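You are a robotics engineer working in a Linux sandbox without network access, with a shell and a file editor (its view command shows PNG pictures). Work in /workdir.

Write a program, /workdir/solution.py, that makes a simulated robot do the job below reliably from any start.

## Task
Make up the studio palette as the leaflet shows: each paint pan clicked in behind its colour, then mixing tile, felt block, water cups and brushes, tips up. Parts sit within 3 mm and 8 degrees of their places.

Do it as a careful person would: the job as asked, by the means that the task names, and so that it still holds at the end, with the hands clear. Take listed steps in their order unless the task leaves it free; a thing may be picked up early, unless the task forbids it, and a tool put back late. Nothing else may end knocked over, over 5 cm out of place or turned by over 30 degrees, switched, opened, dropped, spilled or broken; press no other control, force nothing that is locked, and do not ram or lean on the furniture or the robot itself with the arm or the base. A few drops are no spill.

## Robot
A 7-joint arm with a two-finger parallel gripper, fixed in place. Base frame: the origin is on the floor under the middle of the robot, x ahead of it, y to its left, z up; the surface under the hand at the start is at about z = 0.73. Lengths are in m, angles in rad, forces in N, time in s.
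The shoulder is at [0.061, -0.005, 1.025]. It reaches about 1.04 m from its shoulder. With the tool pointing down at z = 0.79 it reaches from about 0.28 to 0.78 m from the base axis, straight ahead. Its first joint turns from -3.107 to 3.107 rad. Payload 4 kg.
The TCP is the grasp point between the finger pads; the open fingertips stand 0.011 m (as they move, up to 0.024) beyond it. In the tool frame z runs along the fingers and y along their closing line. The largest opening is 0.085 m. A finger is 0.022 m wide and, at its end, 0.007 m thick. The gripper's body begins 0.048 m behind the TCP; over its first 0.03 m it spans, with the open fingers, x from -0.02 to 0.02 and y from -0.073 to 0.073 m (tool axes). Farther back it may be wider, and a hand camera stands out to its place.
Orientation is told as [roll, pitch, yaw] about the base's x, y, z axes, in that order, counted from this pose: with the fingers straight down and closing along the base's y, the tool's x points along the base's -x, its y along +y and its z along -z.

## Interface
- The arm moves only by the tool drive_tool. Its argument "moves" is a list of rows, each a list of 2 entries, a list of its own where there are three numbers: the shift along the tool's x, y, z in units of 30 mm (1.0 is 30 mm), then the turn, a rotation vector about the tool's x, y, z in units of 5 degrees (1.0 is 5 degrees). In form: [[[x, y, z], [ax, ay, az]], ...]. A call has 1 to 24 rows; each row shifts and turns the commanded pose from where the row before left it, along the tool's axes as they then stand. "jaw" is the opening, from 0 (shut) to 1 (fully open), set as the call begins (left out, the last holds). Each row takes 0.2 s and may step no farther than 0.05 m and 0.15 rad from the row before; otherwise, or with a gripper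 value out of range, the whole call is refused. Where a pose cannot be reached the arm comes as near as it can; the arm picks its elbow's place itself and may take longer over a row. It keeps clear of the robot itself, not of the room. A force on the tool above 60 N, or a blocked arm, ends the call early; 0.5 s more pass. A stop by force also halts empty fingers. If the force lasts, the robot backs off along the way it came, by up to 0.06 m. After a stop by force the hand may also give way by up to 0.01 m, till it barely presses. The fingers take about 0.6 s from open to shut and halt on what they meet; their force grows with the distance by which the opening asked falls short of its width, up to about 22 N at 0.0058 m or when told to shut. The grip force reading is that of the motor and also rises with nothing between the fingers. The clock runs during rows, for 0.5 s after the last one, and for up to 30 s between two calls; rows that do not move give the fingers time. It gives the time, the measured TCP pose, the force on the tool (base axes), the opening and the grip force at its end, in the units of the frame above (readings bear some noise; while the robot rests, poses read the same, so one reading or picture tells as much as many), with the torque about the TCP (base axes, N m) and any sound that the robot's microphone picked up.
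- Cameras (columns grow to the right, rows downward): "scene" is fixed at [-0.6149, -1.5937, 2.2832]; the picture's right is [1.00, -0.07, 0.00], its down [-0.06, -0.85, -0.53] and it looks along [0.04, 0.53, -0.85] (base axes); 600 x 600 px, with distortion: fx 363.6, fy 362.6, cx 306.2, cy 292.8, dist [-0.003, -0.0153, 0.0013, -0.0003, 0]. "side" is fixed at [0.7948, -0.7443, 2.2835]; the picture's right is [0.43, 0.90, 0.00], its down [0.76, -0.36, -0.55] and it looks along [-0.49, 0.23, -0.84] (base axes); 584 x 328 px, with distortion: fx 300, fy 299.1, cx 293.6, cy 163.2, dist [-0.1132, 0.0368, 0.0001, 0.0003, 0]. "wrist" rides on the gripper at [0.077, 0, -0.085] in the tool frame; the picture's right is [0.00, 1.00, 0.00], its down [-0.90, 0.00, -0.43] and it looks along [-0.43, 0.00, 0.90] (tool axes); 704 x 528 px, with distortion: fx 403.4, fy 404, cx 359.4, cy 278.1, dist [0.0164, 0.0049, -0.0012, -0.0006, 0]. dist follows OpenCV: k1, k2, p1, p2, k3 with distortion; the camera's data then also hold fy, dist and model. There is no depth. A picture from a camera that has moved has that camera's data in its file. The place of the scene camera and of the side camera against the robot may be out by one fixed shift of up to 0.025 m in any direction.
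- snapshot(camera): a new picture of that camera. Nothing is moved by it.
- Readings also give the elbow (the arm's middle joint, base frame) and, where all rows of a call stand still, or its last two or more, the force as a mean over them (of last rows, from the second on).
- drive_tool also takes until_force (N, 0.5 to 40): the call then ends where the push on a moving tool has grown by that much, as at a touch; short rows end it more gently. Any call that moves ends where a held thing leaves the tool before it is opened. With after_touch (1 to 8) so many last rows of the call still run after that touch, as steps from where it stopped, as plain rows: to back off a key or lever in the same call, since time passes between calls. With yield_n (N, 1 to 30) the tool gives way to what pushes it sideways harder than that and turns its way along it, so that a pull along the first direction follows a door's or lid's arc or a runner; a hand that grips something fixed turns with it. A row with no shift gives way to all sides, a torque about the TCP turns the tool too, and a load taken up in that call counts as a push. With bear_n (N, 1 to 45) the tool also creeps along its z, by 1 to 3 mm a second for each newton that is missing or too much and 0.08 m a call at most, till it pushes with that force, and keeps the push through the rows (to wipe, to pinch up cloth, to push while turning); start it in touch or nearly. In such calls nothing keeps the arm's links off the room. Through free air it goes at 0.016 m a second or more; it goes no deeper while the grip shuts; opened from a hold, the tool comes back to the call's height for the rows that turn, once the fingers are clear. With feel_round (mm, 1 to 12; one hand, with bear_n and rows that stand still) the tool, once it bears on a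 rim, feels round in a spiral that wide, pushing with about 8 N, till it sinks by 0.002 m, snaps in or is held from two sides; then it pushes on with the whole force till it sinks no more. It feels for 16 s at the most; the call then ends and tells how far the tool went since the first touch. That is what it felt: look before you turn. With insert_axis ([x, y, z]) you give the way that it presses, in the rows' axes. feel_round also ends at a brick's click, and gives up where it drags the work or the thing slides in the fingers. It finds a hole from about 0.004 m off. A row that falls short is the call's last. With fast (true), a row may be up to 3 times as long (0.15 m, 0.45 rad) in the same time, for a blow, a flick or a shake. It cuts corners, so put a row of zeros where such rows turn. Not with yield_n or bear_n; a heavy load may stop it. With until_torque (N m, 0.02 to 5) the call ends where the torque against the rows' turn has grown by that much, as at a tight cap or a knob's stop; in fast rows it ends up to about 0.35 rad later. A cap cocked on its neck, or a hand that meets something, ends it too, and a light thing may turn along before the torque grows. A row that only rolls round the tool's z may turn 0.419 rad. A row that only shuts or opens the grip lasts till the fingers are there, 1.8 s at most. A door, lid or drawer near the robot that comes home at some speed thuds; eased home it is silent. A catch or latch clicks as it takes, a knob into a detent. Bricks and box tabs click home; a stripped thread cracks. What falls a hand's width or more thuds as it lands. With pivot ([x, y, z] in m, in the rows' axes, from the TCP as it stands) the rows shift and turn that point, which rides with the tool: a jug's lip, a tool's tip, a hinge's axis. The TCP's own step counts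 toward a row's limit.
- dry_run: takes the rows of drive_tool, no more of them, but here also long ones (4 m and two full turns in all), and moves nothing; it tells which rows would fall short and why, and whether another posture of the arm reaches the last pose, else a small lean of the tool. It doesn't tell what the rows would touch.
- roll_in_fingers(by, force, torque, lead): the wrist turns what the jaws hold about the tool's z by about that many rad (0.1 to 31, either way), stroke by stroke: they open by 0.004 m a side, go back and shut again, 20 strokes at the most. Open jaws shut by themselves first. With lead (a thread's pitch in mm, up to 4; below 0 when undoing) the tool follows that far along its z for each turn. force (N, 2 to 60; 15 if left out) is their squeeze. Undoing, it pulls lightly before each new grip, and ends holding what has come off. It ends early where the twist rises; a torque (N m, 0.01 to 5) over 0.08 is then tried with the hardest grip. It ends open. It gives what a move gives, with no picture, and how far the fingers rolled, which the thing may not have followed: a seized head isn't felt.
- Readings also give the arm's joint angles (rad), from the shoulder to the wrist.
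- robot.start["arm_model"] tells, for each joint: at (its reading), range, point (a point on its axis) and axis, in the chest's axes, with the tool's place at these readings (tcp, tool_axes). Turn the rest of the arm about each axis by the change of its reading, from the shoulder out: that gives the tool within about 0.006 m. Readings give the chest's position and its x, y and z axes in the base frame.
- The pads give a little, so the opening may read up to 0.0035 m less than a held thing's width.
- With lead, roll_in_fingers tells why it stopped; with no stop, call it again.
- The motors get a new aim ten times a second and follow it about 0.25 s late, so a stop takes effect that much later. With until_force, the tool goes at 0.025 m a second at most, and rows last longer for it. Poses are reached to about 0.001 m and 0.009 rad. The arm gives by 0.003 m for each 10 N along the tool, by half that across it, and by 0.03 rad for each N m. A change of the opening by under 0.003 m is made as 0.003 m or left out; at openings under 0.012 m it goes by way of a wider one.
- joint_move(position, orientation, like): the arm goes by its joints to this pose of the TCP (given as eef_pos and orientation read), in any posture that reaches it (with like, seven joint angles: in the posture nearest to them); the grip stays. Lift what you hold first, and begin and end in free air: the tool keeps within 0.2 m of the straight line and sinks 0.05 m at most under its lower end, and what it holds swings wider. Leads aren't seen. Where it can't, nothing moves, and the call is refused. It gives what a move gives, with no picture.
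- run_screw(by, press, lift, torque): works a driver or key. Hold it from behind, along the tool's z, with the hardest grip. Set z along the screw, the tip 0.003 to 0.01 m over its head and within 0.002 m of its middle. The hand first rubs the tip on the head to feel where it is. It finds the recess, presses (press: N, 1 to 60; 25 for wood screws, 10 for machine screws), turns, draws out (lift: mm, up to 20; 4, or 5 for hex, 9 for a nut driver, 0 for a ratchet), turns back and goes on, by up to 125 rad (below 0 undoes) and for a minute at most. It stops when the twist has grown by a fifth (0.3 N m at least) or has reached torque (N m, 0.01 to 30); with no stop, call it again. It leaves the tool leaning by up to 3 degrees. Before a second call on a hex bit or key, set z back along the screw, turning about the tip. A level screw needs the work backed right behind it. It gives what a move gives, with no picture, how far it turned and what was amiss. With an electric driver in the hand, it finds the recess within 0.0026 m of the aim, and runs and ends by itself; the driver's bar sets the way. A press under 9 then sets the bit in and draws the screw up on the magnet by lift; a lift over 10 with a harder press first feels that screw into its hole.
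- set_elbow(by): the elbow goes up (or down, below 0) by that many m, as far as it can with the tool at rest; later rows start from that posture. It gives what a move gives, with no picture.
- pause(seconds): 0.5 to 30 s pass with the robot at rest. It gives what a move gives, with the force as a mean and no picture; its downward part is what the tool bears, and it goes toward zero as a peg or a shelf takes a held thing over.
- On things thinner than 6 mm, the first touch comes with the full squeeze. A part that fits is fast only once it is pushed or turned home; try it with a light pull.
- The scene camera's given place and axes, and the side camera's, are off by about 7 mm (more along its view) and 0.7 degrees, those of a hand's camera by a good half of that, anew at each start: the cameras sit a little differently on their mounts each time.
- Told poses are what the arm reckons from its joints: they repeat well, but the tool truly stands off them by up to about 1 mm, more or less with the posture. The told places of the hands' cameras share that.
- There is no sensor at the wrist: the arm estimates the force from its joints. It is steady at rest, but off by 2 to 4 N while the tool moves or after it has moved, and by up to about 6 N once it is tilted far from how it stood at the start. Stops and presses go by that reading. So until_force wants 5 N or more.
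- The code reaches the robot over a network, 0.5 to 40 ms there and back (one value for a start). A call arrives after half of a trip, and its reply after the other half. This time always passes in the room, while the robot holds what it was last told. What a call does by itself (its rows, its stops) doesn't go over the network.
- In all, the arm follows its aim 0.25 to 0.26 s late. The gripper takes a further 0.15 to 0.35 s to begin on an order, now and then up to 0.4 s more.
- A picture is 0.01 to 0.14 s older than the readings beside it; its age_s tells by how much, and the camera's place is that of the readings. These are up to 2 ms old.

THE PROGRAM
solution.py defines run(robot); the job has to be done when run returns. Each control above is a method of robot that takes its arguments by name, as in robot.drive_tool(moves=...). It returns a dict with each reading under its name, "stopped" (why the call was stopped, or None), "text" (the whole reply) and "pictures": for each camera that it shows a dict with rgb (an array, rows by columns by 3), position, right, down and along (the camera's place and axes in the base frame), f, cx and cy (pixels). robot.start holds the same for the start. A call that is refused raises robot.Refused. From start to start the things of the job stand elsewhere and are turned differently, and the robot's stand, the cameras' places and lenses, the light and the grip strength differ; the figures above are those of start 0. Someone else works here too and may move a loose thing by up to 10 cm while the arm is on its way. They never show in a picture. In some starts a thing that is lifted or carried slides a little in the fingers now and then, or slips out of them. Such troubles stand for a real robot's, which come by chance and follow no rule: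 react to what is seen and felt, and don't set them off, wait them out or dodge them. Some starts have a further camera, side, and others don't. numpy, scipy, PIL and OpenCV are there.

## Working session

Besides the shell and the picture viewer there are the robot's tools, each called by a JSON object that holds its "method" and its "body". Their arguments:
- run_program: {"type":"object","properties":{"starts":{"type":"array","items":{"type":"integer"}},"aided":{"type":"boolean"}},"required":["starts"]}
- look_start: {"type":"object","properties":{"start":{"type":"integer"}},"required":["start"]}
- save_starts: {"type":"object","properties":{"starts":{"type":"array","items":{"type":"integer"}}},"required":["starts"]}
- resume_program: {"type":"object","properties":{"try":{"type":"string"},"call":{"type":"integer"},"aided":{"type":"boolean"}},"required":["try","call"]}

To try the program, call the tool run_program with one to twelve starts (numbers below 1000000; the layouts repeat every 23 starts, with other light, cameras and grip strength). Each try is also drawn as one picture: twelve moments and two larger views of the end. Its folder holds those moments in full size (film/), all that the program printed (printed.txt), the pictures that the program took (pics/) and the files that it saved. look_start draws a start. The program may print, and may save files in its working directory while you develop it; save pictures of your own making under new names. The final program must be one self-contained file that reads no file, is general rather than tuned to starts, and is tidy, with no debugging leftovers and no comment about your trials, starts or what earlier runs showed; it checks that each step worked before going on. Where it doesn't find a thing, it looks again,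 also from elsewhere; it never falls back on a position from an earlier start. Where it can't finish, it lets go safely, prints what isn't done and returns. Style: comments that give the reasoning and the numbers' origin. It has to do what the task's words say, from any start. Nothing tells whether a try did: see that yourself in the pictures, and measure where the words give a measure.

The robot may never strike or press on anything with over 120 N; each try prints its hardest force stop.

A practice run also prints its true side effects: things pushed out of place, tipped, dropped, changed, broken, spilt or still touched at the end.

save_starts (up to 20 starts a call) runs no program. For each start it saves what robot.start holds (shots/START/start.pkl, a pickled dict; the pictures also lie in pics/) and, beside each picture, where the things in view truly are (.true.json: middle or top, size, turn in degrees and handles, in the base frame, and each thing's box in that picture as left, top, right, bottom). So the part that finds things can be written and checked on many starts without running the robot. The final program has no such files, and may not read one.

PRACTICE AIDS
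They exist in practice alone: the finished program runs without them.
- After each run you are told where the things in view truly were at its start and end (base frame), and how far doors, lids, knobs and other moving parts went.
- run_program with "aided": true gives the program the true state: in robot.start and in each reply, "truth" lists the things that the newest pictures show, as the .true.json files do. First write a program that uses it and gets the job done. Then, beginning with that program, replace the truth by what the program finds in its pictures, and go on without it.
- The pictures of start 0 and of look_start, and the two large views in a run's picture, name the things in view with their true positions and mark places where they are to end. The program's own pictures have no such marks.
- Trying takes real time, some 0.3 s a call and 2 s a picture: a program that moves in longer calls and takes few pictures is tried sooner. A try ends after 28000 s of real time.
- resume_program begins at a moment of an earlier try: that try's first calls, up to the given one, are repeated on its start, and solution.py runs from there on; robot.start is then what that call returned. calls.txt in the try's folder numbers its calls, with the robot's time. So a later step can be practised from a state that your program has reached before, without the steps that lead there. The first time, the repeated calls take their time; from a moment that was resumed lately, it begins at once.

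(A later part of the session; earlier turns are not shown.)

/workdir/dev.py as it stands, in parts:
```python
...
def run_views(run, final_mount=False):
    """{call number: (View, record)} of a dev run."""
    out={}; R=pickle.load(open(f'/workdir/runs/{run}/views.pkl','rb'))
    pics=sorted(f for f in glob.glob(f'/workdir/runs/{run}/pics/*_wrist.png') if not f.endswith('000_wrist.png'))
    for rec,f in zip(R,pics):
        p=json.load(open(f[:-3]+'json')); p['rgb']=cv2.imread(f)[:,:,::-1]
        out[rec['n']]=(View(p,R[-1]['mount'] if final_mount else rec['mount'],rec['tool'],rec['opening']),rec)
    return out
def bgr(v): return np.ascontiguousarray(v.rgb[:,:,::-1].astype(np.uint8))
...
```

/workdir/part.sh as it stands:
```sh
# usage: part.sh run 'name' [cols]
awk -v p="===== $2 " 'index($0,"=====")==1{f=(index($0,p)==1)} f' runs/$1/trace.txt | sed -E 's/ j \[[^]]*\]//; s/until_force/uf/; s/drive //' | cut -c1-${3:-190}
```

```bash
cd /workdir; python digest.py 015 9 | cut -c1-230; cat t18.out
```

```text
015_start5 end 630.6 pics 73 snaps 12 feels ['3', '8', '11', '12', 'brush 2', 'brush 2'] min {'track': 0.95, 'locate': (0.81, 'water cup 1'), 'load': (0.89, 'water cup 2'), 'home': (0.83, 'pan 8')} worst home [1.5 2.5 1.9] end rea
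     pan 7 #154 TROUBLE paint pan 7 is not where it was seen d=[-0.0, 0.0, 0.0, -0.0, -0.0, -0.0] ag 0.00 iv 0.00 [0.99, 0.97, 0.0, 0.0, 0.0, 0.0, 0.0, 0.0, 0.0, 0.0, 0.0, 0.0, 0.0, 0.0, 0.0, 0.0]
     water cup 2 #348 load [-0.0, -0.3, -6.1, 4.8, 1.9, 0.3] 0.41 0.89
     brush 2 #391 seated False brush 2 ag 0.98 iv 1.00 off [2.1, 4.0] turn 4.4 TRUE mop brush [0.636, -0.032, 0.817] -76.0 5 [0.749, 0.885]
     brush 2 #391 TROUBLE brush 2 is not in its place yet d=[-1.9, 3.7, 2.4, 26.3, 16.2, -5.7] ag 0.29 iv 1.00 [0.95, 0.88, 0.92, 0.77, 0.77, 0.96, 0.68, 0.98, 0.65, 0.98, 0.15, 0.16, 0.15, 0.26, 0.23, 0.29]
     brush 2 #395 locate moved [-0.4, 0.3, 0.1, -1.1, 6.0, 16.7] [0.99, 0.99, 0.69, 0.24, 0.22, 0.3, 0.2, 0.22, 0.16]
     brush 2 #401 load [1.7, -0.6, -1.6, -4.5, -50.0, -0.1] 0.84 0.95
     brush 2 #410 seated False brush 2 ag 0.96 iv 1.00 off [1.7, 3.0] turn 2.2 TRUE mop brush [0.635, -0.031, 0.818] -71.0 3 [0.75, 0.885]
     brush 2 #410 TROUBLE brush 2 is not in its place yet d=[-1.9, 3.0, 0.8, 19.6, 19.9, 16.4] ag 0.26 iv 1.00 [0.95, 0.95, 0.64, 0.77, 0.77, 0.96, 0.96, 0.97, 0.66, 0.97, 0.15, 0.12, 0.23, 0.28, 0.22, 0.26]
     brush 2 #414 locate moved [-1.3, 0.2, 1.4, -2.8, 4.9, 22.7] [1.0, 1.0, 1.0, 0.25, 0.23, 0.23, 0.19, 0.18, 0.11]
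015_start9 end 597.0 pics 71 snaps 12 feels ['4', '10', '11'] min {'track': 0.79, 'locate': (0.8, 'water cup 1'), 'load': (0.85, 'water cup 1'), 'home': (0.89, 'water cup 1')} worst home [1.1 2.2 1.8] end real 645s
     pan 11 #255 seated False paint pan 11 ag 0.94 iv 1.00 off [0.7, 2.2] turn 2.9 TRUE purple paint pan [0.572, 0.053, 0.752] -98.0 0 [0.744, 0.76]
     pan 11 #255 TROUBLE paint pan 11 is not in its place yet d=[-1.0, 3.0, 2.8, 57.8, -113.6, 11.8] ag 0.28 iv 1.00 [0.9, 0.96, 0.96, 0.74, 0.39, 0.92, 0.94, 0.95, 0.8, 0.89, 0.27, 0.27, 0.25, 0.29, 0.27, 0.28]
     pan 12 #272 seated False paint pan 12 ag 0.97 iv 1.00 off [0.6, 2.2] turn 3.0 TRUE blue paint pan [0.568, 0.018, 0.752] -98.0 0 [0.744, 0.76]
     pan 12 #272 TROUBLE paint pan 12 is not in its place yet d=[-0.8, 3.0, 3.0, 28.0, -122.7, 4.8] ag 0.28 iv 1.00 [0.92, 0.95, 0.94, 0.7, 0.3, 0.93, 0.97, 0.98, 0.87, 0.9, 0.25, 0.2, 0.26, 0.38, 0.28, 0.28]
     pan 11 #276 locate moved [0.6, -0.1, 0.1, 7.4, -34.8, 0.1] [0.98, 0.98, 0.84, 0.77, 0.76, 0.76, 0.79, 0.76, 0.57]
     pan 12 #297 locate moved [0.6, -0.1, 0.4, 14.3, -38.7, 8.3] [0.98, 0.97, 0.86, 0.78, 0.76, 0.78, 0.78, 0.97, 0.56]
     water cup 1 #350 locate moved [0.4, -0.1, 0.1, 0.5, -0.5, 69.1] [0.8, 0.34, 0.49, 0.79, 0.79, 0.8, 0.54, 0.61, 0.68, 0.23, 0.31, 0.8, 0.18, 0.59]
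     inspect #418 seated False paint pan 10 ag 0.88 iv 1.00 off [2.0, -4.7] turn 18.4 TRUE brown paint pan [0.526, 0.129, 0.752] -98.0 0 [0.744, 0.76]
015_start11 end 584.6 pics 68 snaps 12 feels ['4', '6', '9', '10', '12'] min {'track': 0.94, 'locate': (0.84, 'water cup 2'), 'load': (0.89, 'water cup 1'), 'home': (0.91, 'water cup 2')} worst home [2.1 2.4 1. ] end real 637s
     pan 8 #176 TROUBLE paint pan 8 is not where it was seen d=[0.0, -0.0, -0.0, -0.0, 0.0, -0.0] ag 0.00 iv 0.00 [0.98, 0.99, 0.0, 0.0, 0.0, 0.0, 0.0, 0.0, 0.0, 0.0, 0.0, 0.0, 0.0, 0.0, 0.0, 0.0]
     inspect #398 seated False brush 1 ag 0.00 iv 0.00 off [0.0, 0.0] turn 0.0 TRUE mop brush [0.618, -0.177, 0.817] -110.0 0 [0.75, 0.885]
     inspect #400 seated False brush 1 ag 0.00 iv 0.00 off [0.0, 0.0] turn 0.0 TRUE mop brush [0.618, -0.177, 0.817] -110.0 0 [0.75, 0.885]
015_start13 end 574.1 pics 68 snaps 12 feels ['3', '5', '7'] min {'track': 0.83, 'locate': (0.83, 'water cup 1'), 'load': (0.82, 'water cup 2'), 'home': (0.89, 'water cup 1')} worst home [1.2 1.6 1.2] end real 622s
     pan 12 #261 TROUBLE paint pan 12 is not where it was seen d=[0.0, 0.0, 0.0, -0.0, -0.0, 0.0] ag 0.00 iv 0.00 [0.95, 0.97, 0.0, 0.0, 0.0, 0.0, 0.0, 0.0, 0.0, 0.0, 0.0, 0.0, 0.0, 0.0, 0.0, 0.0]
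     mixing tile #295 t424.4 drive 16 {} [529.9, -119.9, 809.0] [0.2, -10.1, -84.8] F [0.7, -0.7, -0.7] w 27.3 1.1 j [-0.13, 1.75, 0.71, 1.48] stopped in row 4: the held thing left the tool
     mixing tile #295 TROUBLE mixing tile is no longer between the fingers d=[-0.1, -0.0, 0.1, -0.2, 0.3, -0.0] ag 0.93 iv 1.00 [0.71, 0.96, 0.81, 0.96, 0.96, 0.9, 0.92, 0.45, 0.24, 0.96, 0.96, 0.93, 0.42, 0.48, 0.94, 0.93
015_start14 end 543.9 pics 65 snaps 12 feels ['3', '6', '10'] min {'track': 0.93, 'locate': (0.83, 'water cup 2'), 'load': (0.86, 'water cup 2'), 'home': (0.9, 'water cup 1')} worst home [1.7 2.2 1. ] end real 611s
     pan 3 #74 load [-0.8, 0.1, -2.0, 1.2, -4.2, -2.4] 0.51 0.94
     felt block #306 load [-0.1, 0.8, -2.0, 4.0, -4.8, 0.4] 0.91 0.95
     inspect #385 seated False brush 1 ag 1.00 iv 0.09 off [0.1, -0.0] turn 0.1 TRUE mop brush [0.61, -0.121, 0.817] -116.0 0 [0.75, 0.885]
015_start16 end 725.1 pics 86 snaps 12 feels ['1', '5', '11', '12', '11', 'brush 2', 'brush 2'] min {'track': 0.75, 'locate': (0.82, 'water cup 2'), 'load': (0.85, 'brush 1'), 'home': (0.84, 'pan 12')} worst home [1.6 1.8 2. ] end
     pan 11 #279 seated False paint pan 11 ag 0.91 iv 1.00 off [0.8, 1.8] turn 3.1 TRUE purple paint pan [0.628, -0.053, 0.752] -82.0 0 [0.744, 0.76]
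     pan 11 #279 TROUBLE paint pan 11 is not in its place yet d=[1.9, 3.1, 0.5, 36.7, -0.8, 36.1] ag 0.36 iv 1.00 [0.97, 0.93, 0.92, 0.7, 0.23, 0.97, 0.91, 0.98, 0.87, 0.89, 0.29, 0.13, 0.21, 0.39, 0.29, 0.36]
     pan 11 #305 locate moved [0.4, -0.2, -0.0, 1.2, -33.5, 4.8] [1.0, 0.99, 0.73, 0.8, 0.79, 0.35, 0.83, 0.99, 0.65]
     felt block #350 load [0.0, 0.9, -2.3, 1.8, 6.6, 1.9] 0.92 0.97
     brush 2 #425 seated False brush 2 ag 0.96 iv 1.00 off [4.4, 0.7] turn 2.6 TRUE mop brush [0.689, -0.118, 0.818] -97.0 3 [0.75, 0.885]
     brush 2 #425 TROUBLE brush 2 is not in its place yet d=[-1.8, 0.4, 2.6, -52.6, -121.3, -5.4] ag 0.98 iv 1.00 [0.97, 0.86, 0.9, 0.75, 0.75, 0.98, 0.96, 0.98, 0.98, 0.98, 0.22, 0.22, 0.22, 0.24, 0.22, 0.98]
     brush 2 #428 locate moved [0.2, -0.2, 2.1, -0.6, -18.1, 8.5] [0.99, 0.99, 0.99, 0.24, 0.17, 0.22, 0.22, 0.18, 0.18]
     brush 2 #443 seated False brush 2 ag 1.00 iv 1.00 off [2.6, 2.6] turn 2.7 TRUE mop brush [0.693, -0.123, 0.818] -106.0 3 [0.75, 0.885]
     brush 2 #443 TROUBLE brush 2 is not in its place yet d=[-1.6, 0.6, 2.3, -18.2, -48.0, -7.6] ag 1.00 iv 1.00 [0.88, 0.84, 0.67, 0.7, 0.68, 0.97, 0.59, 0.34, 0.38, 0.8, 0.12, 0.13, 0.13, 1.0, 0.83, 1.0]
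015_start17 end 607.4 pics 75 snaps 12 feels ['2', '4', '5', '8'] min {'track': 0.79, 'locate': (0.8, 'water cup 1'), 'load': (0.87, 'pan 3'), 'home': (0.83, 'pan 11')} worst home [1.2 1.9 1.6] end real 684s
     pan 10 #233 TROUBLE paint pan 10 is not where it was seen d=[0.0, 0.0, 0.0, -0.0, 0.0, 0.0] ag 0.00 iv 0.00 [0.9, 0.92, 0.0, 0.0, 0.0, 0.0, 0.0, 0.0, 0.0, 0.0, 0.0, 0.0, 0.0, 0.0, 0.0, 0.0]
     brush 2 #401 seated False brush 2 ag 0.99 iv 1.00 off [6.3, 2.4] turn 5.1 TRUE mop brush [0.606, -0.008, 0.817] -70.0 5 [0.75, 0.885]
     brush 2 #401 TROUBLE brush 2 is not in its place yet d=[2.9, 1.6, 1.2, 13.9, 55.3, 11.8] ag 0.22 iv 1.00 [0.96, 0.95, 0.96, 0.96, 0.69, 0.99, 0.78, 0.99, 0.99, 0.47, 0.43, 0.72, 0.33, 0.16, 0.12, 0.22]
     brush 2 #405 locate moved [0.0, -0.2, -0.0, 0.0, -5.8, 23.4] [0.99, 0.99, 0.99, 0.22, 0.15, 0.2, 0.23, 0.21, 0.3]
     brush 2 #411 load [-1.6, -0.1, -1.8, 5.6, 8.8, 0.0] 0.83 0.95
     inspect #421 seated False brush 2 ag 1.00 iv 0.19 off [0.7, 0.1] turn 0.2 TRUE mop brush [0.609, -0.012, 0.817] -72.0 0 [0.75, 0.885]
015_start18 end 579.3 pics 67 snaps 12 feels ['3', '8', '10'] min {'track': 0.89, 'locate': (0.84, 'water cup 1'), 'load': (0.88, 'water cup 1'), 'home': (0.9, 'water cup 1')} worst home [1.1 1.5 1.8] end real 616s
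     brush 2 #383 seated False brush 2 ag 0.99 iv 1.00 off [2.9, 1.9] turn 2.7 TRUE mop brush [0.584, -0.035, 0.818] -92.0 4 [0.75, 0.885]
     brush 2 #383 TROUBLE brush 2 is not in its place yet d=[-1.6, 0.3, 1.6, -41.2, -5.6, 1.7] ag 0.96 iv 1.00 [0.96, 0.92, 0.92, 0.92, 0.62, 0.91, 0.99, 0.99, 0.72, 0.99, 0.15, 0.19, 0.12, 0.21, 0.19, 0.96]
     brush 2 #387 locate moved [-2.3, 0.6, -0.5, -13.3, 23.6, -54.2] [0.87, 0.87, 0.88, 0.79, 0.25, 0.81, 0.22, 0.25, 0.19]
     brush 2 #393 load [1.8, 1.1, -0.5, 7.5, -25.0, 0.2] 0.92 0.92
015_start19 end 615.1 pics 69 snaps 12 feels ['1', '8', '9', '12', 'brush 2'] min {'track': 0.94, 'locate': (0.86, 'water cup 2'), 'load': (0.83, 'pan 7'), 'home': (0.9, 'water cup 1')} worst home [2.1 1.8 1.4] end real 725s
     felt block #311 t444.9 drive 13 {} [464.7, -157.8, 811.4] [0.1, -10.3, -89.7] F [-0.4, -3.9, 0.0] w 0.0 21.0 j [-0.22, 1.93, 0.64, 1.38] stopped in row 6: the held thing left the tool
     felt block #311 TROUBLE felt block is no longer between the fingers d=[-0.0, 0.0, -0.0, 0.3, 0.8, 0.1] ag 0.94 iv 1.00 [0.42, 0.45, 0.95, 0.95, 0.98, 0.88, 0.88, 0.88, 0.71, 0.98, 0.99, 0.95, 0.61, 0.56, 0.94, 0.94]
     felt block #321 fallen felt block False ([474.2, -213.7, 757.4], -91.7, 159.2) [0.89, 0.89, 0.89, 0.89, 0.89, 0.89] TRUE felt blotting block [0.477, -0.214, 0.746] -92.0 23 [0.729, 0.762]
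     felt block #321 turn_over felt block ([474.2, -213.7, 757.4], -91.7, 159.2)
     felt block #321 TROUBLE the hand has no way to felt block where it fell d=[13.0, -1.3, 2.6, 133.4, 399.0, -195.6] ag 0.24 iv 0.76 [0.26, 0.26, 0.32, 0.3, 0.37, 0.37, 0.43, 0.43, 0.4, 0.36, 0.3, 0.33, 0.21, 0.21, 0.27
     felt block #321 turn_over felt block ([474.2, -213.7, 757.4], -91.7, 159.2)
     felt block #321 TROUBLE the hand has no way to felt block where it fell d=[13.0, -1.3, 2.6, 133.4, 399.0, -195.6] ag 0.24 iv 0.76 [0.26, 0.26, 0.32, 0.3, 0.37, 0.37, 0.43, 0.43, 0.4, 0.36, 0.3, 0.33, 0.21, 0.21, 0.27
     felt block #321 turn_over felt block ([474.2, -213.7, 757.4], -91.7, 159.2)
     felt block #321 TROUBLE the hand has no way to felt block where it fell d=[13.0, -1.3, 2.6, 133.4, 399.0, -195.6] ag 0.24 iv 0.76 [0.26, 0.26, 0.32, 0.3, 0.37, 0.37, 0.43, 0.43, 0.4, 0.36, 0.3, 0.33, 0.21, 0.21, 0.27
015_start20 end 576.5 pics 70 snaps 12 feels ['8', '10', '11'] min {'track': 0.93, 'locate': (0.8, 'water cup 2'), 'load': (0.86, 'pan 7'), 'home': (0.9, 'water cup 1')} worst home [1.  1.5 1.5] end real 664s
     felt block #308 load [-0.3, -0.0, -2.8, 0.5, -12.0, 6.2] 0.76 0.94
     water cup 1 #325 TROUBLE water cup 1 cannot be made out between the fingers d=[1.0, 0.4, -2.5, -6.2, -51.3, -3.9] ag 0.28 iv 0.80 [0.86, 0.41, 0.55, 0.85, 0.87, 0.97, 0.14, 0.2, 0.2, 0.46, 0.29, 0.38, 0.35, 0.15, 0.28
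     brush 2 #394 #394 t548.9 drive 12 {} [627.0, -193.6, 916.0] [-0.2, -32.5, -44.7] F [1.2, -1.2, -1.7] w 0.0 18.6 j [-1.04, 1.72, 1.03, 1.52] stopped in row 5: the held thing left the tool heard: thud
     brush 2 #394 TROUBLE brush 2 is no longer between the fingers d=[-0.9, -0.0, 1.3, -0.1, -0.7, 0.5] ag 0.99 iv 1.00 [0.18, 0.98, 0.95, 1.0, 0.99, 1.0, 0.95, 0.93, 0.94, 0.81, 0.79, 0.95, 0.97, 0.99, 0.99, 0.99]
     brush 2 #401 fallen brush 2 False ([641.4, -141.2, 736.6], -99.8, 89.4) [0.9, 0.9, 0.9, 0.9, 0.9, 0.9] TRUE mop brush [0.637, -0.101, 0.817] -105.0 0 [0.75, 0.885]
     brush 2 #401 turn_over brush 2 ([641.4, -141.2, 736.6], -99.8, 89.4)
     brush 2 #401 TROUBLE the hand has no way to brush 2 where it fell d=[3.2, -0.6, 3.5, -71.5, 17.8, -20.2] ag 0.58 iv 0.21 [0.0, 0.0, 0.0, 0.38, 0.9, 0.35, 0.0, 0.14, 0.25, 0.37, 0.66, 0.54, 0.0, 0.0, 0.0, 0.58]
     brush 2 #401 turn_over brush 2 ([641.4, -141.2, 736.6], -99.8, 89.4)
     brush 2 #401 TROUBLE the hand has no way to brush 2 where it fell d=[3.2, -0.6, 3.5, -71.5, 17.8, -20.2] ag 0.58 iv 0.21 [0.0, 0.0, 0.0, 0.38, 0.9, 0.35, 0.0, 0.14, 0.25, 0.37, 0.66, 0.54, 0.0, 0.0, 0.0, 0.58]
015_start21 end 628.1 pics 72 snaps 12 feels ['3', '6', '7', '9', '11', 'brush 2'] min {'track': 0.93, 'locate': (0.86, 'water cup 1'), 'load': (0.91, 'water cup 2'), 'home': (0.9, 'water cup 2')} worst home [1.7 2.1 1.2] end real
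     pan 11 #255 seated False paint pan 11 ag 1.00 iv 0.27 off [0.4, 2.0] turn 1.4 TRUE purple paint pan [0.545, 0.054, 0.752] -103.0 0 [0.744, 0.76]
     pan 11 #259 load [0.2, -0.0, -1.9, -0.4, -4.6, 2.5] 0.89 0.98
     brush 2 #397 seated False brush 2 ag 0.99 iv 1.00 off [0.5, 3.8] turn 2.4 TRUE mop brush [0.585, -0.032, 0.818] -92.0 3 [0.75, 0.885]
     brush 2 #397 TROUBLE brush 2 is not in its place yet d=[-0.9, 3.4, -0.6, 35.6, 8.1, 18.5] ag 0.18 iv 1.00 [0.95, 0.9, 0.93, 0.93, 0.77, 0.96, 0.76, 0.99, 0.84, 0.99, 0.2, 0.21, 0.2, 0.22, 0.19, 0.18]
     brush 2 #401 locate moved [-0.4, 0.1, 0.8, 0.2, -0.6, 8.3] [0.99, 0.99, 0.99, 0.2, 0.19, 0.2, 0.19, 0.2, 0.19]
     brush 2 #407 load [1.7, -0.1, -1.7, 7.3, -44.1, 0.4] 0.83 0.93
     brush 2 #416 seated False brush 2 ag 0.99 iv 1.00 off [2.3, 2.1] turn 0.3 TRUE mop brush [0.582, -0.031, 0.817] -87.0 0 [0.75, 0.885]
     brush 2 #416 TROUBLE brush 2 is not in its place yet d=[-2.0, 2.9, -1.4, 30.0, -12.3, 19.1] ag 0.22 iv 1.00 [0.93, 0.8, 0.64, 0.78, 0.77, 0.95, 0.99, 1.0, 1.0, 1.0, 0.24, 0.13, 0.11, 0.23, 0.21, 0.22]
015_start22 end 56.7 pics 10 snaps 0 feels [] min {} worst home [0, 0, 0] end real 164s
     setup #21 TROUBLE the palette is nowhere to be seen d=[3.5, -3.7, 1.8, -14.5, 2.0, -2.7] ag 0.25 iv 0.46 [0.39, 0.23, 0.79, 0.42, 0.38, 0.55, 0.33, 0.48, 0.38, 0.52, 0.23, 0.18, 0.17, 0.18, 0.17, 0.25]
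rel paint pan 191 min [ 0.83  0.89  0.   -0.46  0.06] p95 [0.99 1.   0.43 0.6  1.22] max [1.   1.   0.76 1.39 2.38]
    NOT [0.94 1.   0.47 0.9  3.09] ('start1', 140, 'paint pan 8')
    NOT [0.92 1.   0.64 0.75 3.12] ('start2', 148, 'paint pan 8')
    NOT [0.95 1.   0.48 0.52 2.66] ('start7', 143, 'paint pan 8')
    NOT [0.94 1.   0.3  1.04 2.98] ('start9', 174, 'paint pan 8')
    NOT [0.94 1.   0.27 1.12 2.88] ('start12', 166, 'paint pan 8')
    NOT [0.94 1.   0.39 1.08 3.16] ('start13', 184, 'paint pan 8')
rel mixing tile 16 min [0.94 1.   0.17 0.09 0.11] p95 [0.99 1.   1.18 0.62 0.62] max [0.99 1.   1.19 0.63 0.75]
    NOT [0.98 1.   2.36 3.21 2.84] ('start16', 258, 'mixing tile')
rel felt block 16 min [0.99 1.   0.11 0.13 0.14] p95 [1.   1.   0.77 0.61 0.49] max [1.   1.   0.78 0.67 0.56]
rel water cup 32 min [ 0.86  1.    0.11 -0.35  0.09] p95 [0.96 1.   0.73 0.24 1.27] max [0.97 1.   0.77 0.39 2.13]
rel brush 37 min [0.98 1.   0.42 0.63 0.12] p95 [0.99 1.   1.69 2.3  0.72] max [0.99 1.   2.15 2.4  1.19]
    NOT [0.99 1.   5.73 3.89 3.55] ('start6', 282, 'brush 1')
    NOT [0.99 1.   2.41 1.95 2.1 ] ('start9', 363, 'brush 1')
    NOT [0.99 1.   3.14 2.37 2.85] ('start12', 346, 'brush 2')
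    NOT [0.99 1.   6.97 3.86 4.14] ('start14', 302, 'brush 2')
final paint pan 189 min [ 0.79  1.    0.05 -1.14  0.05] p95 [0.99 1.   0.54 0.35 0.76] max [1.   1.   0.82 0.56 1.18]
final mixing tile 15 min [0.97 1.   0.18 0.2  0.28] p95 [0.99 1.   0.86 1.17 1.09] max [1.   1.   0.88 1.37 1.12]
final felt block 16 min [ 0.84  1.    0.29 -0.44  0.27] p95 [0.97 1.   1.05 0.37 0.78] max [0.97 1.   1.15 0.43 0.89]
final water cup 32 min [ 0.9   1.    0.08 -0.63  0.08] p95 [0.96 1.   0.72 0.12 1.02] max [0.96 1.   0.83 0.21 1.15]
final brush 29 min [ 0.97  0.32  0.07 -0.44  0.02] p95 [1.   1.   0.93 0.63 0.41] max [1.   1.   1.11 0.64 0.59]
    NOT [1.   0.27 0.36 0.16 0.12] ('start1', 293, 'brush 2')
    NOT [ 1.    0.09  0.2  -0.02  0.06] ('start3', 297, 'brush 1')
    NOT [0. 0. 0. 0. 0.] ('start4', 301, 'brush 1')
    NOT [1.   0.28 0.5  0.04 0.18] ('start7', 292, 'brush 2')
    NOT [ 1.    0.23  0.59 -0.27  0.26] ('start8', 293, 'brush 2')
    NOT [0. 0. 0. 0. 0.] ('start10', 290, 'brush 2')
empty paint pan 557 home 0 top [(np.float64(0.95), 1.0, np.float64(-2.5)), (np.float64(0.94), 0.35, np.float64(0.2)), (np.float64(0.89), 1.0, np.float64(2.4)), (np.float64(0.7), 1.0, np.float64(-3.4))]
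empty mixing tile 49 home 0 top [(np.float64(0.7), 1.0, np.float64(-2.2)), (np.float64(0.68), 1.0, np.float64(-2.2)), (np.float64(0.6), 0.41, np.float64(-2.6)), (np.float64(0.6), 0.26, np.float64(-1.4))]
empty felt block 47 home 1 top [(np.float64(1.0), 0.41, np.float64(-2.7)), (np.float64(1.0), 0.34, np.float64(-2.0)), (np.float64(1.0), 0.44, np.float64(-2.5)), (np.float64(1.0), 0.29, np.float64(-2.2))]
empty water cup 48 home 0 top [(np.float64(0.49), 1.0, np.float64(-0.1)), (np.float64(0.46), 1.0, np.float64(-0.4)), (np.float64(0.46), 1.0, np.float64(-0.8)), (np.float64(0.45), 1.0, np.float64(-0.4))]
empty brush 80 home 1 top [(np.float64(1.0), 1.0, np.float64(2.5)), (np.float64(0.98), 1.0, np.float64(0.2)), (np.float64(0.1), 1.0, np.float64(0.3)), (np.float64(0.09), 1.0, np.float64(0.6))]
```

```bash
cd /workdir; cut -c1-150 runs/015_start22/trace.txt | grep -E "spot|PICT" | head -30; cat mont.py; cat > t20.py <<'EOF'
from dev import *
V=run_views('015_start22')
cv2.imwrite('v/a.png',np.vstack([np.hstack([bgr(v) for v,_ in list(V.values())[i:i+2]]) for i in (0,2)]))
EOF
timeout 200 python t20.py
```

```text
  #4 PICTURE
spot_palette ([516.5, 59.4, 736.4], 95.2, 1.2) 0.28 0.72
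  #6 PICTURE
spot_palette ([645.0, 503.6, 751.6], -0.0, 0.2) 0.18 0.64
  #8 PICTURE
spot_palette None 0 0
  #10 PICTURE
spot_palette None 0 0
  #12 PICTURE
spot_palette ([545.9, 98.6, 732.4], -84.4, 0.4) 0.65 0.84
  #14 PICTURE
spot_palette ([454.6, 127.6, 731.8], 95.4, 0.1) 0.79 0.7
  #16 PICTURE
spot_palette ([552.2, 26.6, 734.1], -85.4, 2.3) 0.55 0.86
  #18 PICTURE
spot_palette None 0 0
  #20 PICTURE
spot_palette ([586.9, 615.0, 751.8], -90.2, 0.8) 0.25 0.46
  #22 PICTURE
spot_palette None 0 0
import sys, cv2, numpy as np
def mont(files, out, cols=3, scale=1.0):
    ims=[cv2.imread(f) if isinstance(f,str) else f for f in files]
    h=max(i.shape[0] for i in ims); w=max(i.shape[1] for i in ims)
    rows=(len(ims)+cols-1)//cols
    M=np.zeros((rows*h,cols*w,3),np.uint8)
    for k,i in enumerate(ims):
        M[k//cols*h:k//cols*h+i.shape[0],k%cols*w:k%cols*w+i.shape[1]]=i
    if scale!=1: M=cv2.resize(M,None,fx=scale,fy=scale,interpolation=cv2.INTER_AREA if scale<1 else cv2.INTER_CUBIC)
    cv2.imwrite(out,M)
if __name__=='__main__':
    mont(sys.argv[4:],sys.argv[1],int(sys.argv[2]),float(sys.argv[3]))
```

View /workdir/v/a.png

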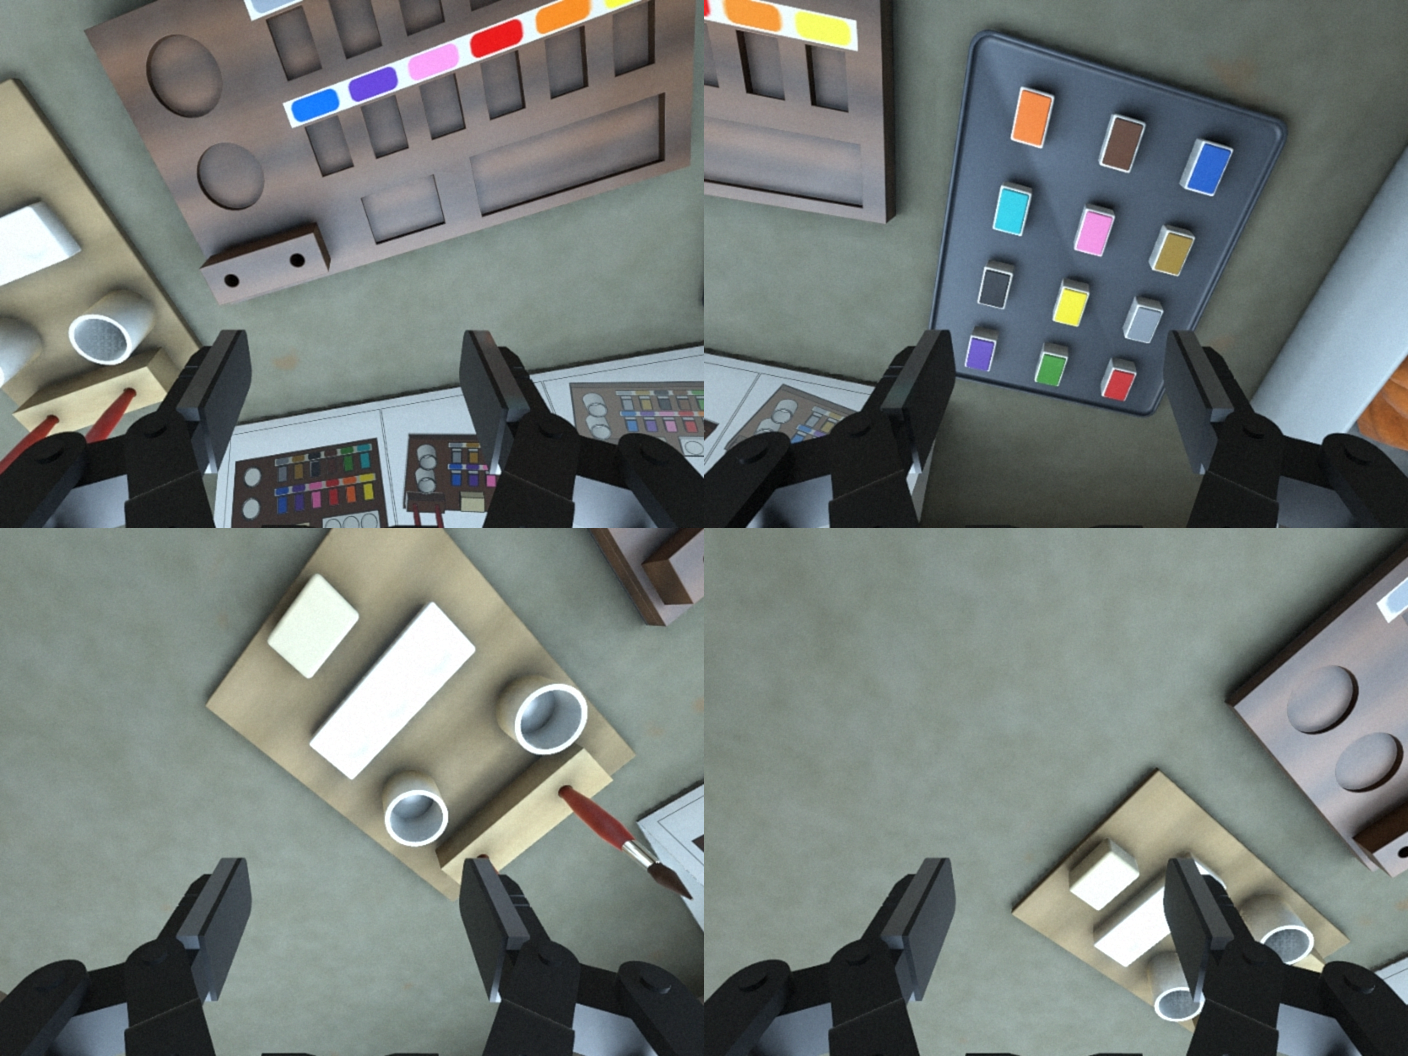

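```bash
cd /workdir; for s in 17 18; do sh part.sh 015_start$s 'brush 2' 200 | head -24; done; sh part.sh 015_start17 'brush 1' 200 | head -24; grep -h "^mount True" runs/01[45]_*/trace.txt | cut -c1-60
```

```text
===== brush 2 real 627s
plan ('lean', 32.0, 'w', 12.0, 'turn', -40.0, 24.0, 0.1)
  #386 t550.3 7 {'jaw': 0.28} [691.9, -240.7, 940.3] [0.1, -31.9, -39.3] F [-1.6, -1.0, 0.8] w 24.4 0.1 
  #387 t551.2 2 {} [691.6, -241.0, 927.9] [0.0, -31.9, -39.2] F [-2.3, -1.5, 0.7] w 24.4 0.1 
  #388 PICTURE
locate ([690.4, -240.2, 738.6], -39.8, 0.1) moved [-1.4, -0.3, 0.1, -1.0, 0.3, -3.9] [0.99, 0.99, 0.99] TRUE mop brush [0.691, -0.24, 0.805] -85.0 0 [0.738, 0.873]
  #389 t556.3 22 {'uf': 8} [690.3, -240.0, 824.3] [0.0, -31.9, -39.7] F [-1.4, -2.9, 3.0] w 24.4 0.0 
  #390 t557.6 1 {'jaw': 0.0} [690.2, -239.9, 825.4] [0.0, -31.9, -39.7] F [-2.0, -2.5, 2.7] w 11.6 31.4 
  #392 t560.2 8 {} [690.2, -240.0, 916.7] [0.0, -31.9, -39.7] F [-1.2, -1.3, 0.1] w 11.6 30.7 
  #393 t563.1 12 {} [609.1, -11.1, 916.6] [0.1, -31.9, -24.3] F [-3.1, -2.7, 0.0] w 11.6 30.7 
  #394 t564.4 4 {} [608.4, -11.6, 886.0] [0.1, -31.9, -24.3] F [-3.6, -2.5, 1.2] w 11.6 30.9 
  #395 PICTURE
track True [0.96] ([538.0, 72.0, 750.3], -84.7, 0.3)
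see_load [-0.5, -0.4, 0.2, -0.6, -2.6, -0.0] [0.95, 0.96, 0.96, 0.69] TRUE mop brush [0.609, -0.012, 0.866] -70.0 0 [0.798, 0.933]
  #396 t566.4 6 {'uf': 8} [609.4, -11.2, 862.6] [0.1, -31.9, -24.8] F [-2.1, -2.5, 1.8] w 11.6 31.1 
  #397 t571.6 24 {'uf': 6} [609.6, -11.4, 837.5] [0.1, -31.9, -24.8] F [-2.0, -1.7, 3.4] w 11.6 30.5 stopped in row 23: touch
contact foot rel seat [-0.1, 0.4, 0.35]
contact foot rel seat [-0.1, 0.4, 0.35]
  #398 t572.3 1 {} [609.7, -11.6, 837.5] [0.1, -31.9, -24.8] F [-2.0, -2.0, 2.9] w 11.6 30.4 
  #399 t573.4 1 {'jaw': 0.28} [609.7, -11.6, 837.5] [0.1, -31.9, -24.8] F [-2.0, -1.9, 2.5] w 24.4 0.0 
  #401 t575.5 6 {} [608.7, -10.9, 939.8] [0.1, -31.9, -24.8] F [-1.4, -2.9, 0.4] w 24.4 0.0 
  #402 PICTURE
track True [0.99] ([537.8, 72.1, 750.3], -84.6, 0.2)
seated False brush 2 ag 0.99 iv 1.00 off [6.3, 2.4] turn 5.1 TRUE mop brush [0.606, -0.008, 0.817] -70.0 5 [0.75, 0.885]
===== brush 2 real 557s
plan ('lean', 32.0, 'w', 12.0, 'turn', -40.0, 24.0, 0.1)
  #367 t523.2 7 {'jaw': 0.28} [703.4, -238.9, 939.4] [0.0, -32.0, -39.0] F [-0.2, 0.1, -1.0] w 23.7 0.0 
  #368 t524.1 2 {} [703.3, -238.1, 928.2] [0.1, -32.0, -39.0] F [0.9, -0.2, 0.6] w 23.7 0.0 
  #369 PICTURE
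locate ([702.1, -238.1, 738.7], -41.1, 0.1) moved [-1.8, -0.6, 0.1, -2.2, 0.3, -35.3] [0.99, 0.99, 0.99] TRUE mop brush [0.703, -0.24, 0.805] -90.0 0 [0.738, 0.873]
  #370 t529.2 22 {'uf': 8} [701.8, -237.3, 824.2] [0.0, -32.0, -41.0] F [0.9, -1.2, 2.3] w 23.7 0.0 
  #371 t530.3 1 {'jaw': 0.0} [701.8, -237.4, 825.2] [0.0, -32.0, -40.9] F [0.0, -1.1, 1.7] w 11.6 21.6 
  #373 t532.8 8 {} [701.4, -237.7, 915.8] [0.0, -32.0, -41.0] F [0.9, -0.3, -1.2] w 11.6 21.8 
  #374 t535.1 9 {} [580.5, -30.8, 915.9] [-0.1, -31.8, -43.2] F [0.1, -1.2, 2.2] w 11.6 21.7 
  #375 t536.4 4 {} [581.1, -30.7, 885.2] [-0.1, -31.8, -43.2] F [0.9, -1.0, -0.1] w 11.6 21.9 
  #376 PICTURE
track True [0.96] ([541.3, 71.0, 750.4], -103.5, 0.4)
see_load [0.1, -0.5, -0.1, -16.2, -9.8, 0.2] [0.92, 0.92, 0.92, 0.62] TRUE mop brush [0.583, -0.032, 0.865] -92.0 1 [0.797, 0.933]
  #377 t538.1 5 {'uf': 8} [580.8, -32.2, 862.4] [0.9, -31.2, -43.8] F [-1.1, -0.8, 1.4] w 11.6 21.5 
  #378 t543.3 24 {'uf': 6} [580.7, -31.2, 837.3] [1.0, -31.2, -43.8] F [2.7, -1.8, 2.1] w 11.6 21.6 stopped in row 23: touch
contact foot rel seat [-0.65, -0.85, 0.1]
contact foot rel seat [-0.65, -0.85, 0.1]
  #379 t544.0 1 {} [580.8, -31.2, 837.3] [1.0, -31.2, -43.8] F [2.6, -1.6, 2.1] w 11.6 22.0 
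  #380 t545.1 1 {'jaw': 0.28} [580.7, -31.2, 837.3] [1.0, -31.2, -43.8] F [2.7, -1.8, 1.6] w 23.7 0.1 
  #382 t547.2 6 {} [580.7, -31.0, 940.2] [1.0, -31.2, -43.8] F [-1.3, -0.1, 1.0] w 23.7 0.0 
  #383 t548.3 3 {'jaw': 0.28} [581.6, -30.8, 939.7] [0.1, -32.2, -43.4] F [0.6, 0.0, 0.8] w 23.7 0.1 
  #384 PICTURE
track True [0.91] ([540.8, 71.0, 750.4], -103.3, 0.2)
===== brush 1 real 604s
plan ('lean', 32.0, 'w', 12.0, 'turn', -40.0, 24.0, 0.0)
  #369 t524.6 6 {} [497.2, -46.4, 928.2] [0.0, 0.0, -34.2] F [-1.2, -0.6, -0.6] w 51.9 0.0 
  #370 t526.6 7 {'jaw': 0.28} [685.6, -170.8, 928.5] [0.0, -32.0, -40.8] F [-4.5, -1.1, 0.3] w 23.9 0.0 
  #371 PICTURE
locate ([685.1, -170.5, 738.7], -39.1, 0.1) moved [-0.7, 0.6, 0.1, 2.7, 2.1, 30.0] [0.99, 0.99, 0.99] TRUE mop brush [0.685, -0.171, 0.805] -85.0 0 [0.738, 0.873]
  #372 t531.6 22 {'uf': 8} [685.6, -170.4, 824.8] [0.0, -32.0, -39.2] F [-3.2, -1.8, 2.1] w 23.9 0.0 
  #373 t532.8 1 {'jaw': 0.0} [685.6, -170.4, 825.0] [0.0, -32.0, -39.2] F [-2.9, -1.8, 2.5] w 11.6 31.2 
  #375 t534.7 6 {} [685.1, -170.8, 886.2] [0.1, -32.0, -39.3] F [-1.8, 0.7, 0.2] w 11.6 31.4 
  #376 t536.6 7 {} [614.0, -56.5, 885.4] [-0.3, -32.0, -34.5] F [-1.7, -1.8, 0.9] w 11.6 30.6 
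  #377 PICTURE
track True [0.97] ([537.9, 72.1, 750.2], -84.8, 0.4)
see_load [-0.3, -0.5, -0.0, -1.3, -8.7, 0.1] [0.97, 0.97, 0.97, 0.82] TRUE mop brush [0.614, -0.057, 0.866] -81.0 0 [0.798, 0.933]
  #378 t538.5 6 {'uf': 8} [614.2, -57.4, 861.7] [0.2, -31.6, -34.9] F [-2.3, -0.7, 2.6] w 11.6 30.7 
  #379 t543.8 24 {'uf': 6} [614.3, -56.7, 837.0] [0.3, -31.6, -34.9] F [-2.3, -1.2, 2.5] w 11.6 31.5 stopped in row 24: touch
contact foot rel seat [-0.48, 0.22, 0.12]
contact foot rel seat [-0.48, 0.22, 0.12]
  #380 t544.5 1 {} [614.5, -56.9, 837.0] [0.2, -31.6, -34.9] F [-2.0, -1.3, 2.0] w 11.6 30.8 
  #381 t545.6 1 {'jaw': 0.28} [614.5, -56.9, 837.0] [0.2, -31.6, -34.9] F [-2.0, -1.3, 1.6] w 24.4 0.1 
  #383 t547.6 6 {} [614.2, -57.1, 940.3] [0.2, -31.6, -34.9] F [-1.1, -1.8, -0.7] w 24.4 0.1 
  #384 PICTURE
track True [0.97] ([537.5, 71.8, 749.9], -84.4, 0.2)
seated True brush 1 ag 0.99 iv 1.00 off [0.4, 1.5] turn 0.1 TRUE mop brush [0.614, -0.057, 0.817] -81.0 0 [0.75, 0.885]
mount True [-1.1, -0.1, -1.9, 0.0, 0.6, 0.5] top 750.0 ([540
mount True [-1.2, 0.2, -2.8, -0.2, 1.1, -0.6] top 750.9 ([54
mount True [2.3, 0.7, 4.1, -1.6, 2.2, 0.7] top 750.0 ([550.6
mount True [2.4, 0.5, 4.4, -1.7, 2.9, -2.1] top 750.0 ([550.
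mount True [-0.2, -1.0, 2.0, 5.1, -2.4, -1.2] top 750.0 ([55
mount True [-0.1, -0.7, 1.4, 5.3, -3.1, 0.5] top 751.0 ([551
mount True [-0.7, -0.1, 0.4, -1.9, 1.6, 0.5] top 750.0 ([550
mount True [-0.8, -0.4, 0.2, -3.0, 4.8, -8.4] top 750.2 ([55
mount True [-2.2, -0.3, 2.1, 1.3, -0.3, 0.3] top 750.0 ([546
mount True [-2.2, -0.1, 2.1, 2.1, -0.5, 0.0] top 750.6 ([546
mount True [0.1, -2.9, -3.4, -0.7, 3.5, 1.4] top 750.0 ([619
mount True [0.2, -2.7, -3.7, -0.4, 4.1, -2.0] top 751.1 ([61
mount True [-2.6, -0.8, -6.4, 7.7, -3.8, -1.4] top 750.0 ([5
mount True [-2.9, -0.4, -7.6, 7.8, -3.0, -3.3] top 750.6 ([5
mount True [2.7, 2.1, -8.1, -1.9, 6.8, 2.7] top 750.0 ([541.
mount True [2.7, 2.9, -10.1, -2.0, 7.2, 0.1] top 750.6 ([541
mount True [-0.5, 5.0, 2.9, 4.8, -3.0, -1.3] top 750.0 ([541
mount True [-0.3, 5.9, 1.5, 5.2, -4.9, 2.3] top 750.8 ([541.
mount True [-1.9, 2.8, 4.9, -6.8, -1.7, -0.3] top 750.0 ([55
mount True [-1.5, 3.1, 4.4, -7.1, -3.1, 1.8] top 750.6 ([557
mount True [-2.7, 1.5, 0.4, -3.2, 2.2, 1.6] top 750.0 ([543.
mount True [-2.6, 1.9, -0.5, -3.1, 1.5, 2.4] top 750.8 ([543
mount True [-1.7, 0.1, -1.3, 0.7, 11.9, 6.1] top 750.0 ([565
mount True [-1.8, 0.5, -2.4, 0.5, 12.6, 5.3] top 750.8 ([565
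mount True [-1.5, -3.9, -5.1, 7.6, 2.8, 1.2] top 750.0 ([567
mount True [-1.4, -3.6, -5.7, 7.4, 3.3, -1.8] top 751.0 ([56
```

```bash
cd /workdir; cat > t20.py <<'EOF'
from dev import *
A=list(run_views('015_start20').items()); B=list(run_views('015_start19').items())
a=[bgr(v) for n,(v,_) in A if 394<n<403][-2:]; b=[bgr(v) for n,(v,_) in B if 311<n<323][-2:]
cv2.imwrite('v/a.png',np.vstack([np.hstack(a),np.hstack(b)]))
EOF
timeout 200 python t20.py; sh part.sh 015_start20 'water cup 1' 200 | head -40; grep "^seated.*brush 2" runs/015_start5/trace.txt
```

```text
===== water cup 1 real 534s
plan ('lean', 0.0, 'w', 40.0, 'turn', -30.0, 52.0, 0.3)
  #318 t445.4 2 {} [618.4, 14.7, 827.3] [0.0, -9.3, -82.5] F [-0.1, 0.5, -1.0] w 44.1 0.0 
  #319 t447.7 9 {'jaw': 0.61} [622.6, -324.5, 827.2] [0.2, 0.0, -28.6] F [0.2, 0.2, 0.1] w 52.1 0.0 
  #320 PICTURE
locate ([622.8, -322.9, 738.5], -32.0, 0.1) moved [-0.7, 0.2, -0.1, -1.3, 0.8, -59.1] [0.86, 0.41, 0.55, 0.85, 0.87] TRUE water cup [0.624, -0.322, 0.757] -106.0 0 [0.738, 0.776]
  #321 t450.6 11 {'uf': 8} [623.3, -323.3, 779.0] [0.2, -0.1, -32.0] F [1.3, 1.1, 1.7] w 52.1 0.0 
  #322 t452.2 1 {'jaw': 0.0} [623.3, -323.3, 778.8] [0.2, -0.1, -32.0] F [1.5, 1.2, 1.7] w 39.1 22.7 
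  #324 t453.8 4 {} [623.1, -323.2, 817.3] [0.2, 0.0, -32.0] F [-0.1, -0.4, -3.2] w 38.8 22.5 
  #325 t456.3 10 {} [577.7, -90.7, 817.3] [0.2, -0.1, -32.0] F [0.2, 2.0, 0.1] w 38.8 22.7 
  #326 PICTURE
track True [0.97] ([555.7, 23.4, 750.1], -82.3, 0.1)
TROUBLE water cup 1 cannot be made out between the fingers d=[1.0, 0.4, -2.5, -6.2, -51.3, -3.9] ag 0.28 iv 0.80 [0.86, 0.41, 0.55, 0.85, 0.87, 0.97, 0.14, 0.2, 0.2, 0.46, 0.29, 0.38, 0.35, 0.15, 0.28
===== water cup 1 real 549s
  #327 t459.4 11 {} [623.5, -323.9, 817.1] [0.2, -0.1, -32.0] F [-0.8, 1.0, 0.0] w 38.8 22.7 
  #328 t460.4 2 {} [623.4, -324.1, 811.4] [0.2, 0.0, -32.0] F [0.4, 0.9, -0.3] w 38.8 22.5 
  #329 t463.3 22 {'uf': 6} [622.9, -323.6, 795.1] [0.2, 0.0, -32.0] F [1.1, 0.3, 0.8] w 38.8 22.3 stopped in row 12: touch
  #330 t464.0 1 {} [623.0, -323.7, 795.1] [0.2, 0.0, -32.0] F [0.9, 0.3, 0.7] w 38.8 22.7 
  #331 t465.3 1 {'jaw': 0.59} [623.0, -323.6, 795.1] [0.2, 0.0, -32.0] F [1.2, 0.1, 1.0] w 50.5 0.0 
survey for 1
  #332 t467.5 8 {} [623.0, -322.8, 951.3] [0.3, 0.0, -32.0] F [0.4, 1.2, 0.1] w 50.5 0.1 
  #333 t468.6 3 {'jaw': 0.82} [618.2, -320.2, 950.8] [0.2, 0.0, -42.4] F [1.7, 0.5, 0.9] w 70.3 0.1 
  #334 PICTURE
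part water cup 1 ok ([622.8, -323.6, 738.6], 0.3, 0.1) TRUE water cup [0.624, -0.323, 0.757] -109.0 0 [0.738, 0.776]
plan ('lean', 0.0, 'w', 40.0, 'turn', -30.0, 52.0, 0.3)
  #336 t471.2 3 {'jaw': 0.61} [622.5, -323.2, 950.2] [0.2, 0.1, -29.7] F [-0.2, 1.5, -0.4] w 52.4 0.1 
  #337 t473.1 7 {} [622.1, -323.9, 826.9] [0.2, 0.1, -29.8] F [0.3, 0.6, 1.3] w 52.4 0.1 
  #338 PICTURE
locate ([622.8, -323.7, 738.2], -35.2, 0.2) moved [-0.0, -0.1, -0.3, 0.4, 1.8, -96.4] [0.85, 0.38, 0.66, 0.84, 0.84] TRUE water cup [0.624, -0.323, 0.757] -109.0 0 [0.738, 0.776]
  #339 t476.0 11 {'uf': 8} [622.4, -324.0, 777.7] [0.1, 0.0, -35.2] F [0.4, 0.8, -0.8] w 52.4 0.1 
  #340 t477.6 1 {'jaw': 0.0} [622.4, -324.0, 777.8] [0.1, 0.0, -35.2] F [0.3, 0.8, -0.8] w 39.1 23.0 
  #342 t479.1 4 {} [622.9, -323.4, 817.0] [0.1, 0.0, -35.2] F [-0.1, -0.3, -1.7] w 39.1 23.0 
  #343 t481.8 11 {} [576.8, -90.0, 816.6] [0.1, -0.2, -32.3] F [-0.6, 0.1, -0.7] w 39.1 22.2 
  #344 PICTURE
track True [0.96] ([556.0, 23.4, 750.0], -82.3, 0.1)
see_load [0.4, -0.3, -0.3, -7.3, -2.7, -0.1] [0.91, 0.91, 0.91, 0.21] TRUE water cup [0.578, -0.089, 0.796] -107.0 1 [0.776, 0.815]
  #345 t483.7 6 {'uf': 8} [576.8, -89.1, 791.9] [0.5, 0.0, -32.3] F [0.3, 1.7, 1.7] w 39.1 23.1 
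  #346 t486.4 11 {'uf': 6} [576.9, -89.3, 783.9] [0.5, 0.0, -32.3] F [1.7, 2.1, 2.4] w 39.1 23.6 stopped in row 11: touch
contact foot rel seat [-0.31, 0.09, -0.49]
contact foot rel seat [-0.31, 0.09, -0.49]
seated False brush 2 ag 0.98 iv 1.00 off [2.1, 4.0] turn 4.4 TRUE mop brush [0.636, -0.032, 0.817] -76.0 5 [0.749, 0.885]
seated False brush 2 ag 0.96 iv 1.00 off [1.7, 3.0] turn 2.2 TRUE mop brush [0.635, -0.031, 0.818] -71.0 3 [0.75, 0.885]
seated True brush 2 ag 0.97 iv 1.00 off [1.2, 2.3] turn 1.0 TRUE mop brush [0.632, -0.03, 0.818] -69.0 1 [0.75, 0.885]
seated False brush 2 ag 1.00 iv 0.27 off [0.5, -0.1] turn 0.2 TRUE mop brush [0.632, -0.03, 0.818] -69.0 1 [0.75, 0.885]
seated True brush 2 ag 0.98 iv 0.60 off [0.3, -0.2] turn 0.6 TRUE mop brush [0.632, -0.03, 0.818] -69.0 1 [0.75, 0.885]
```

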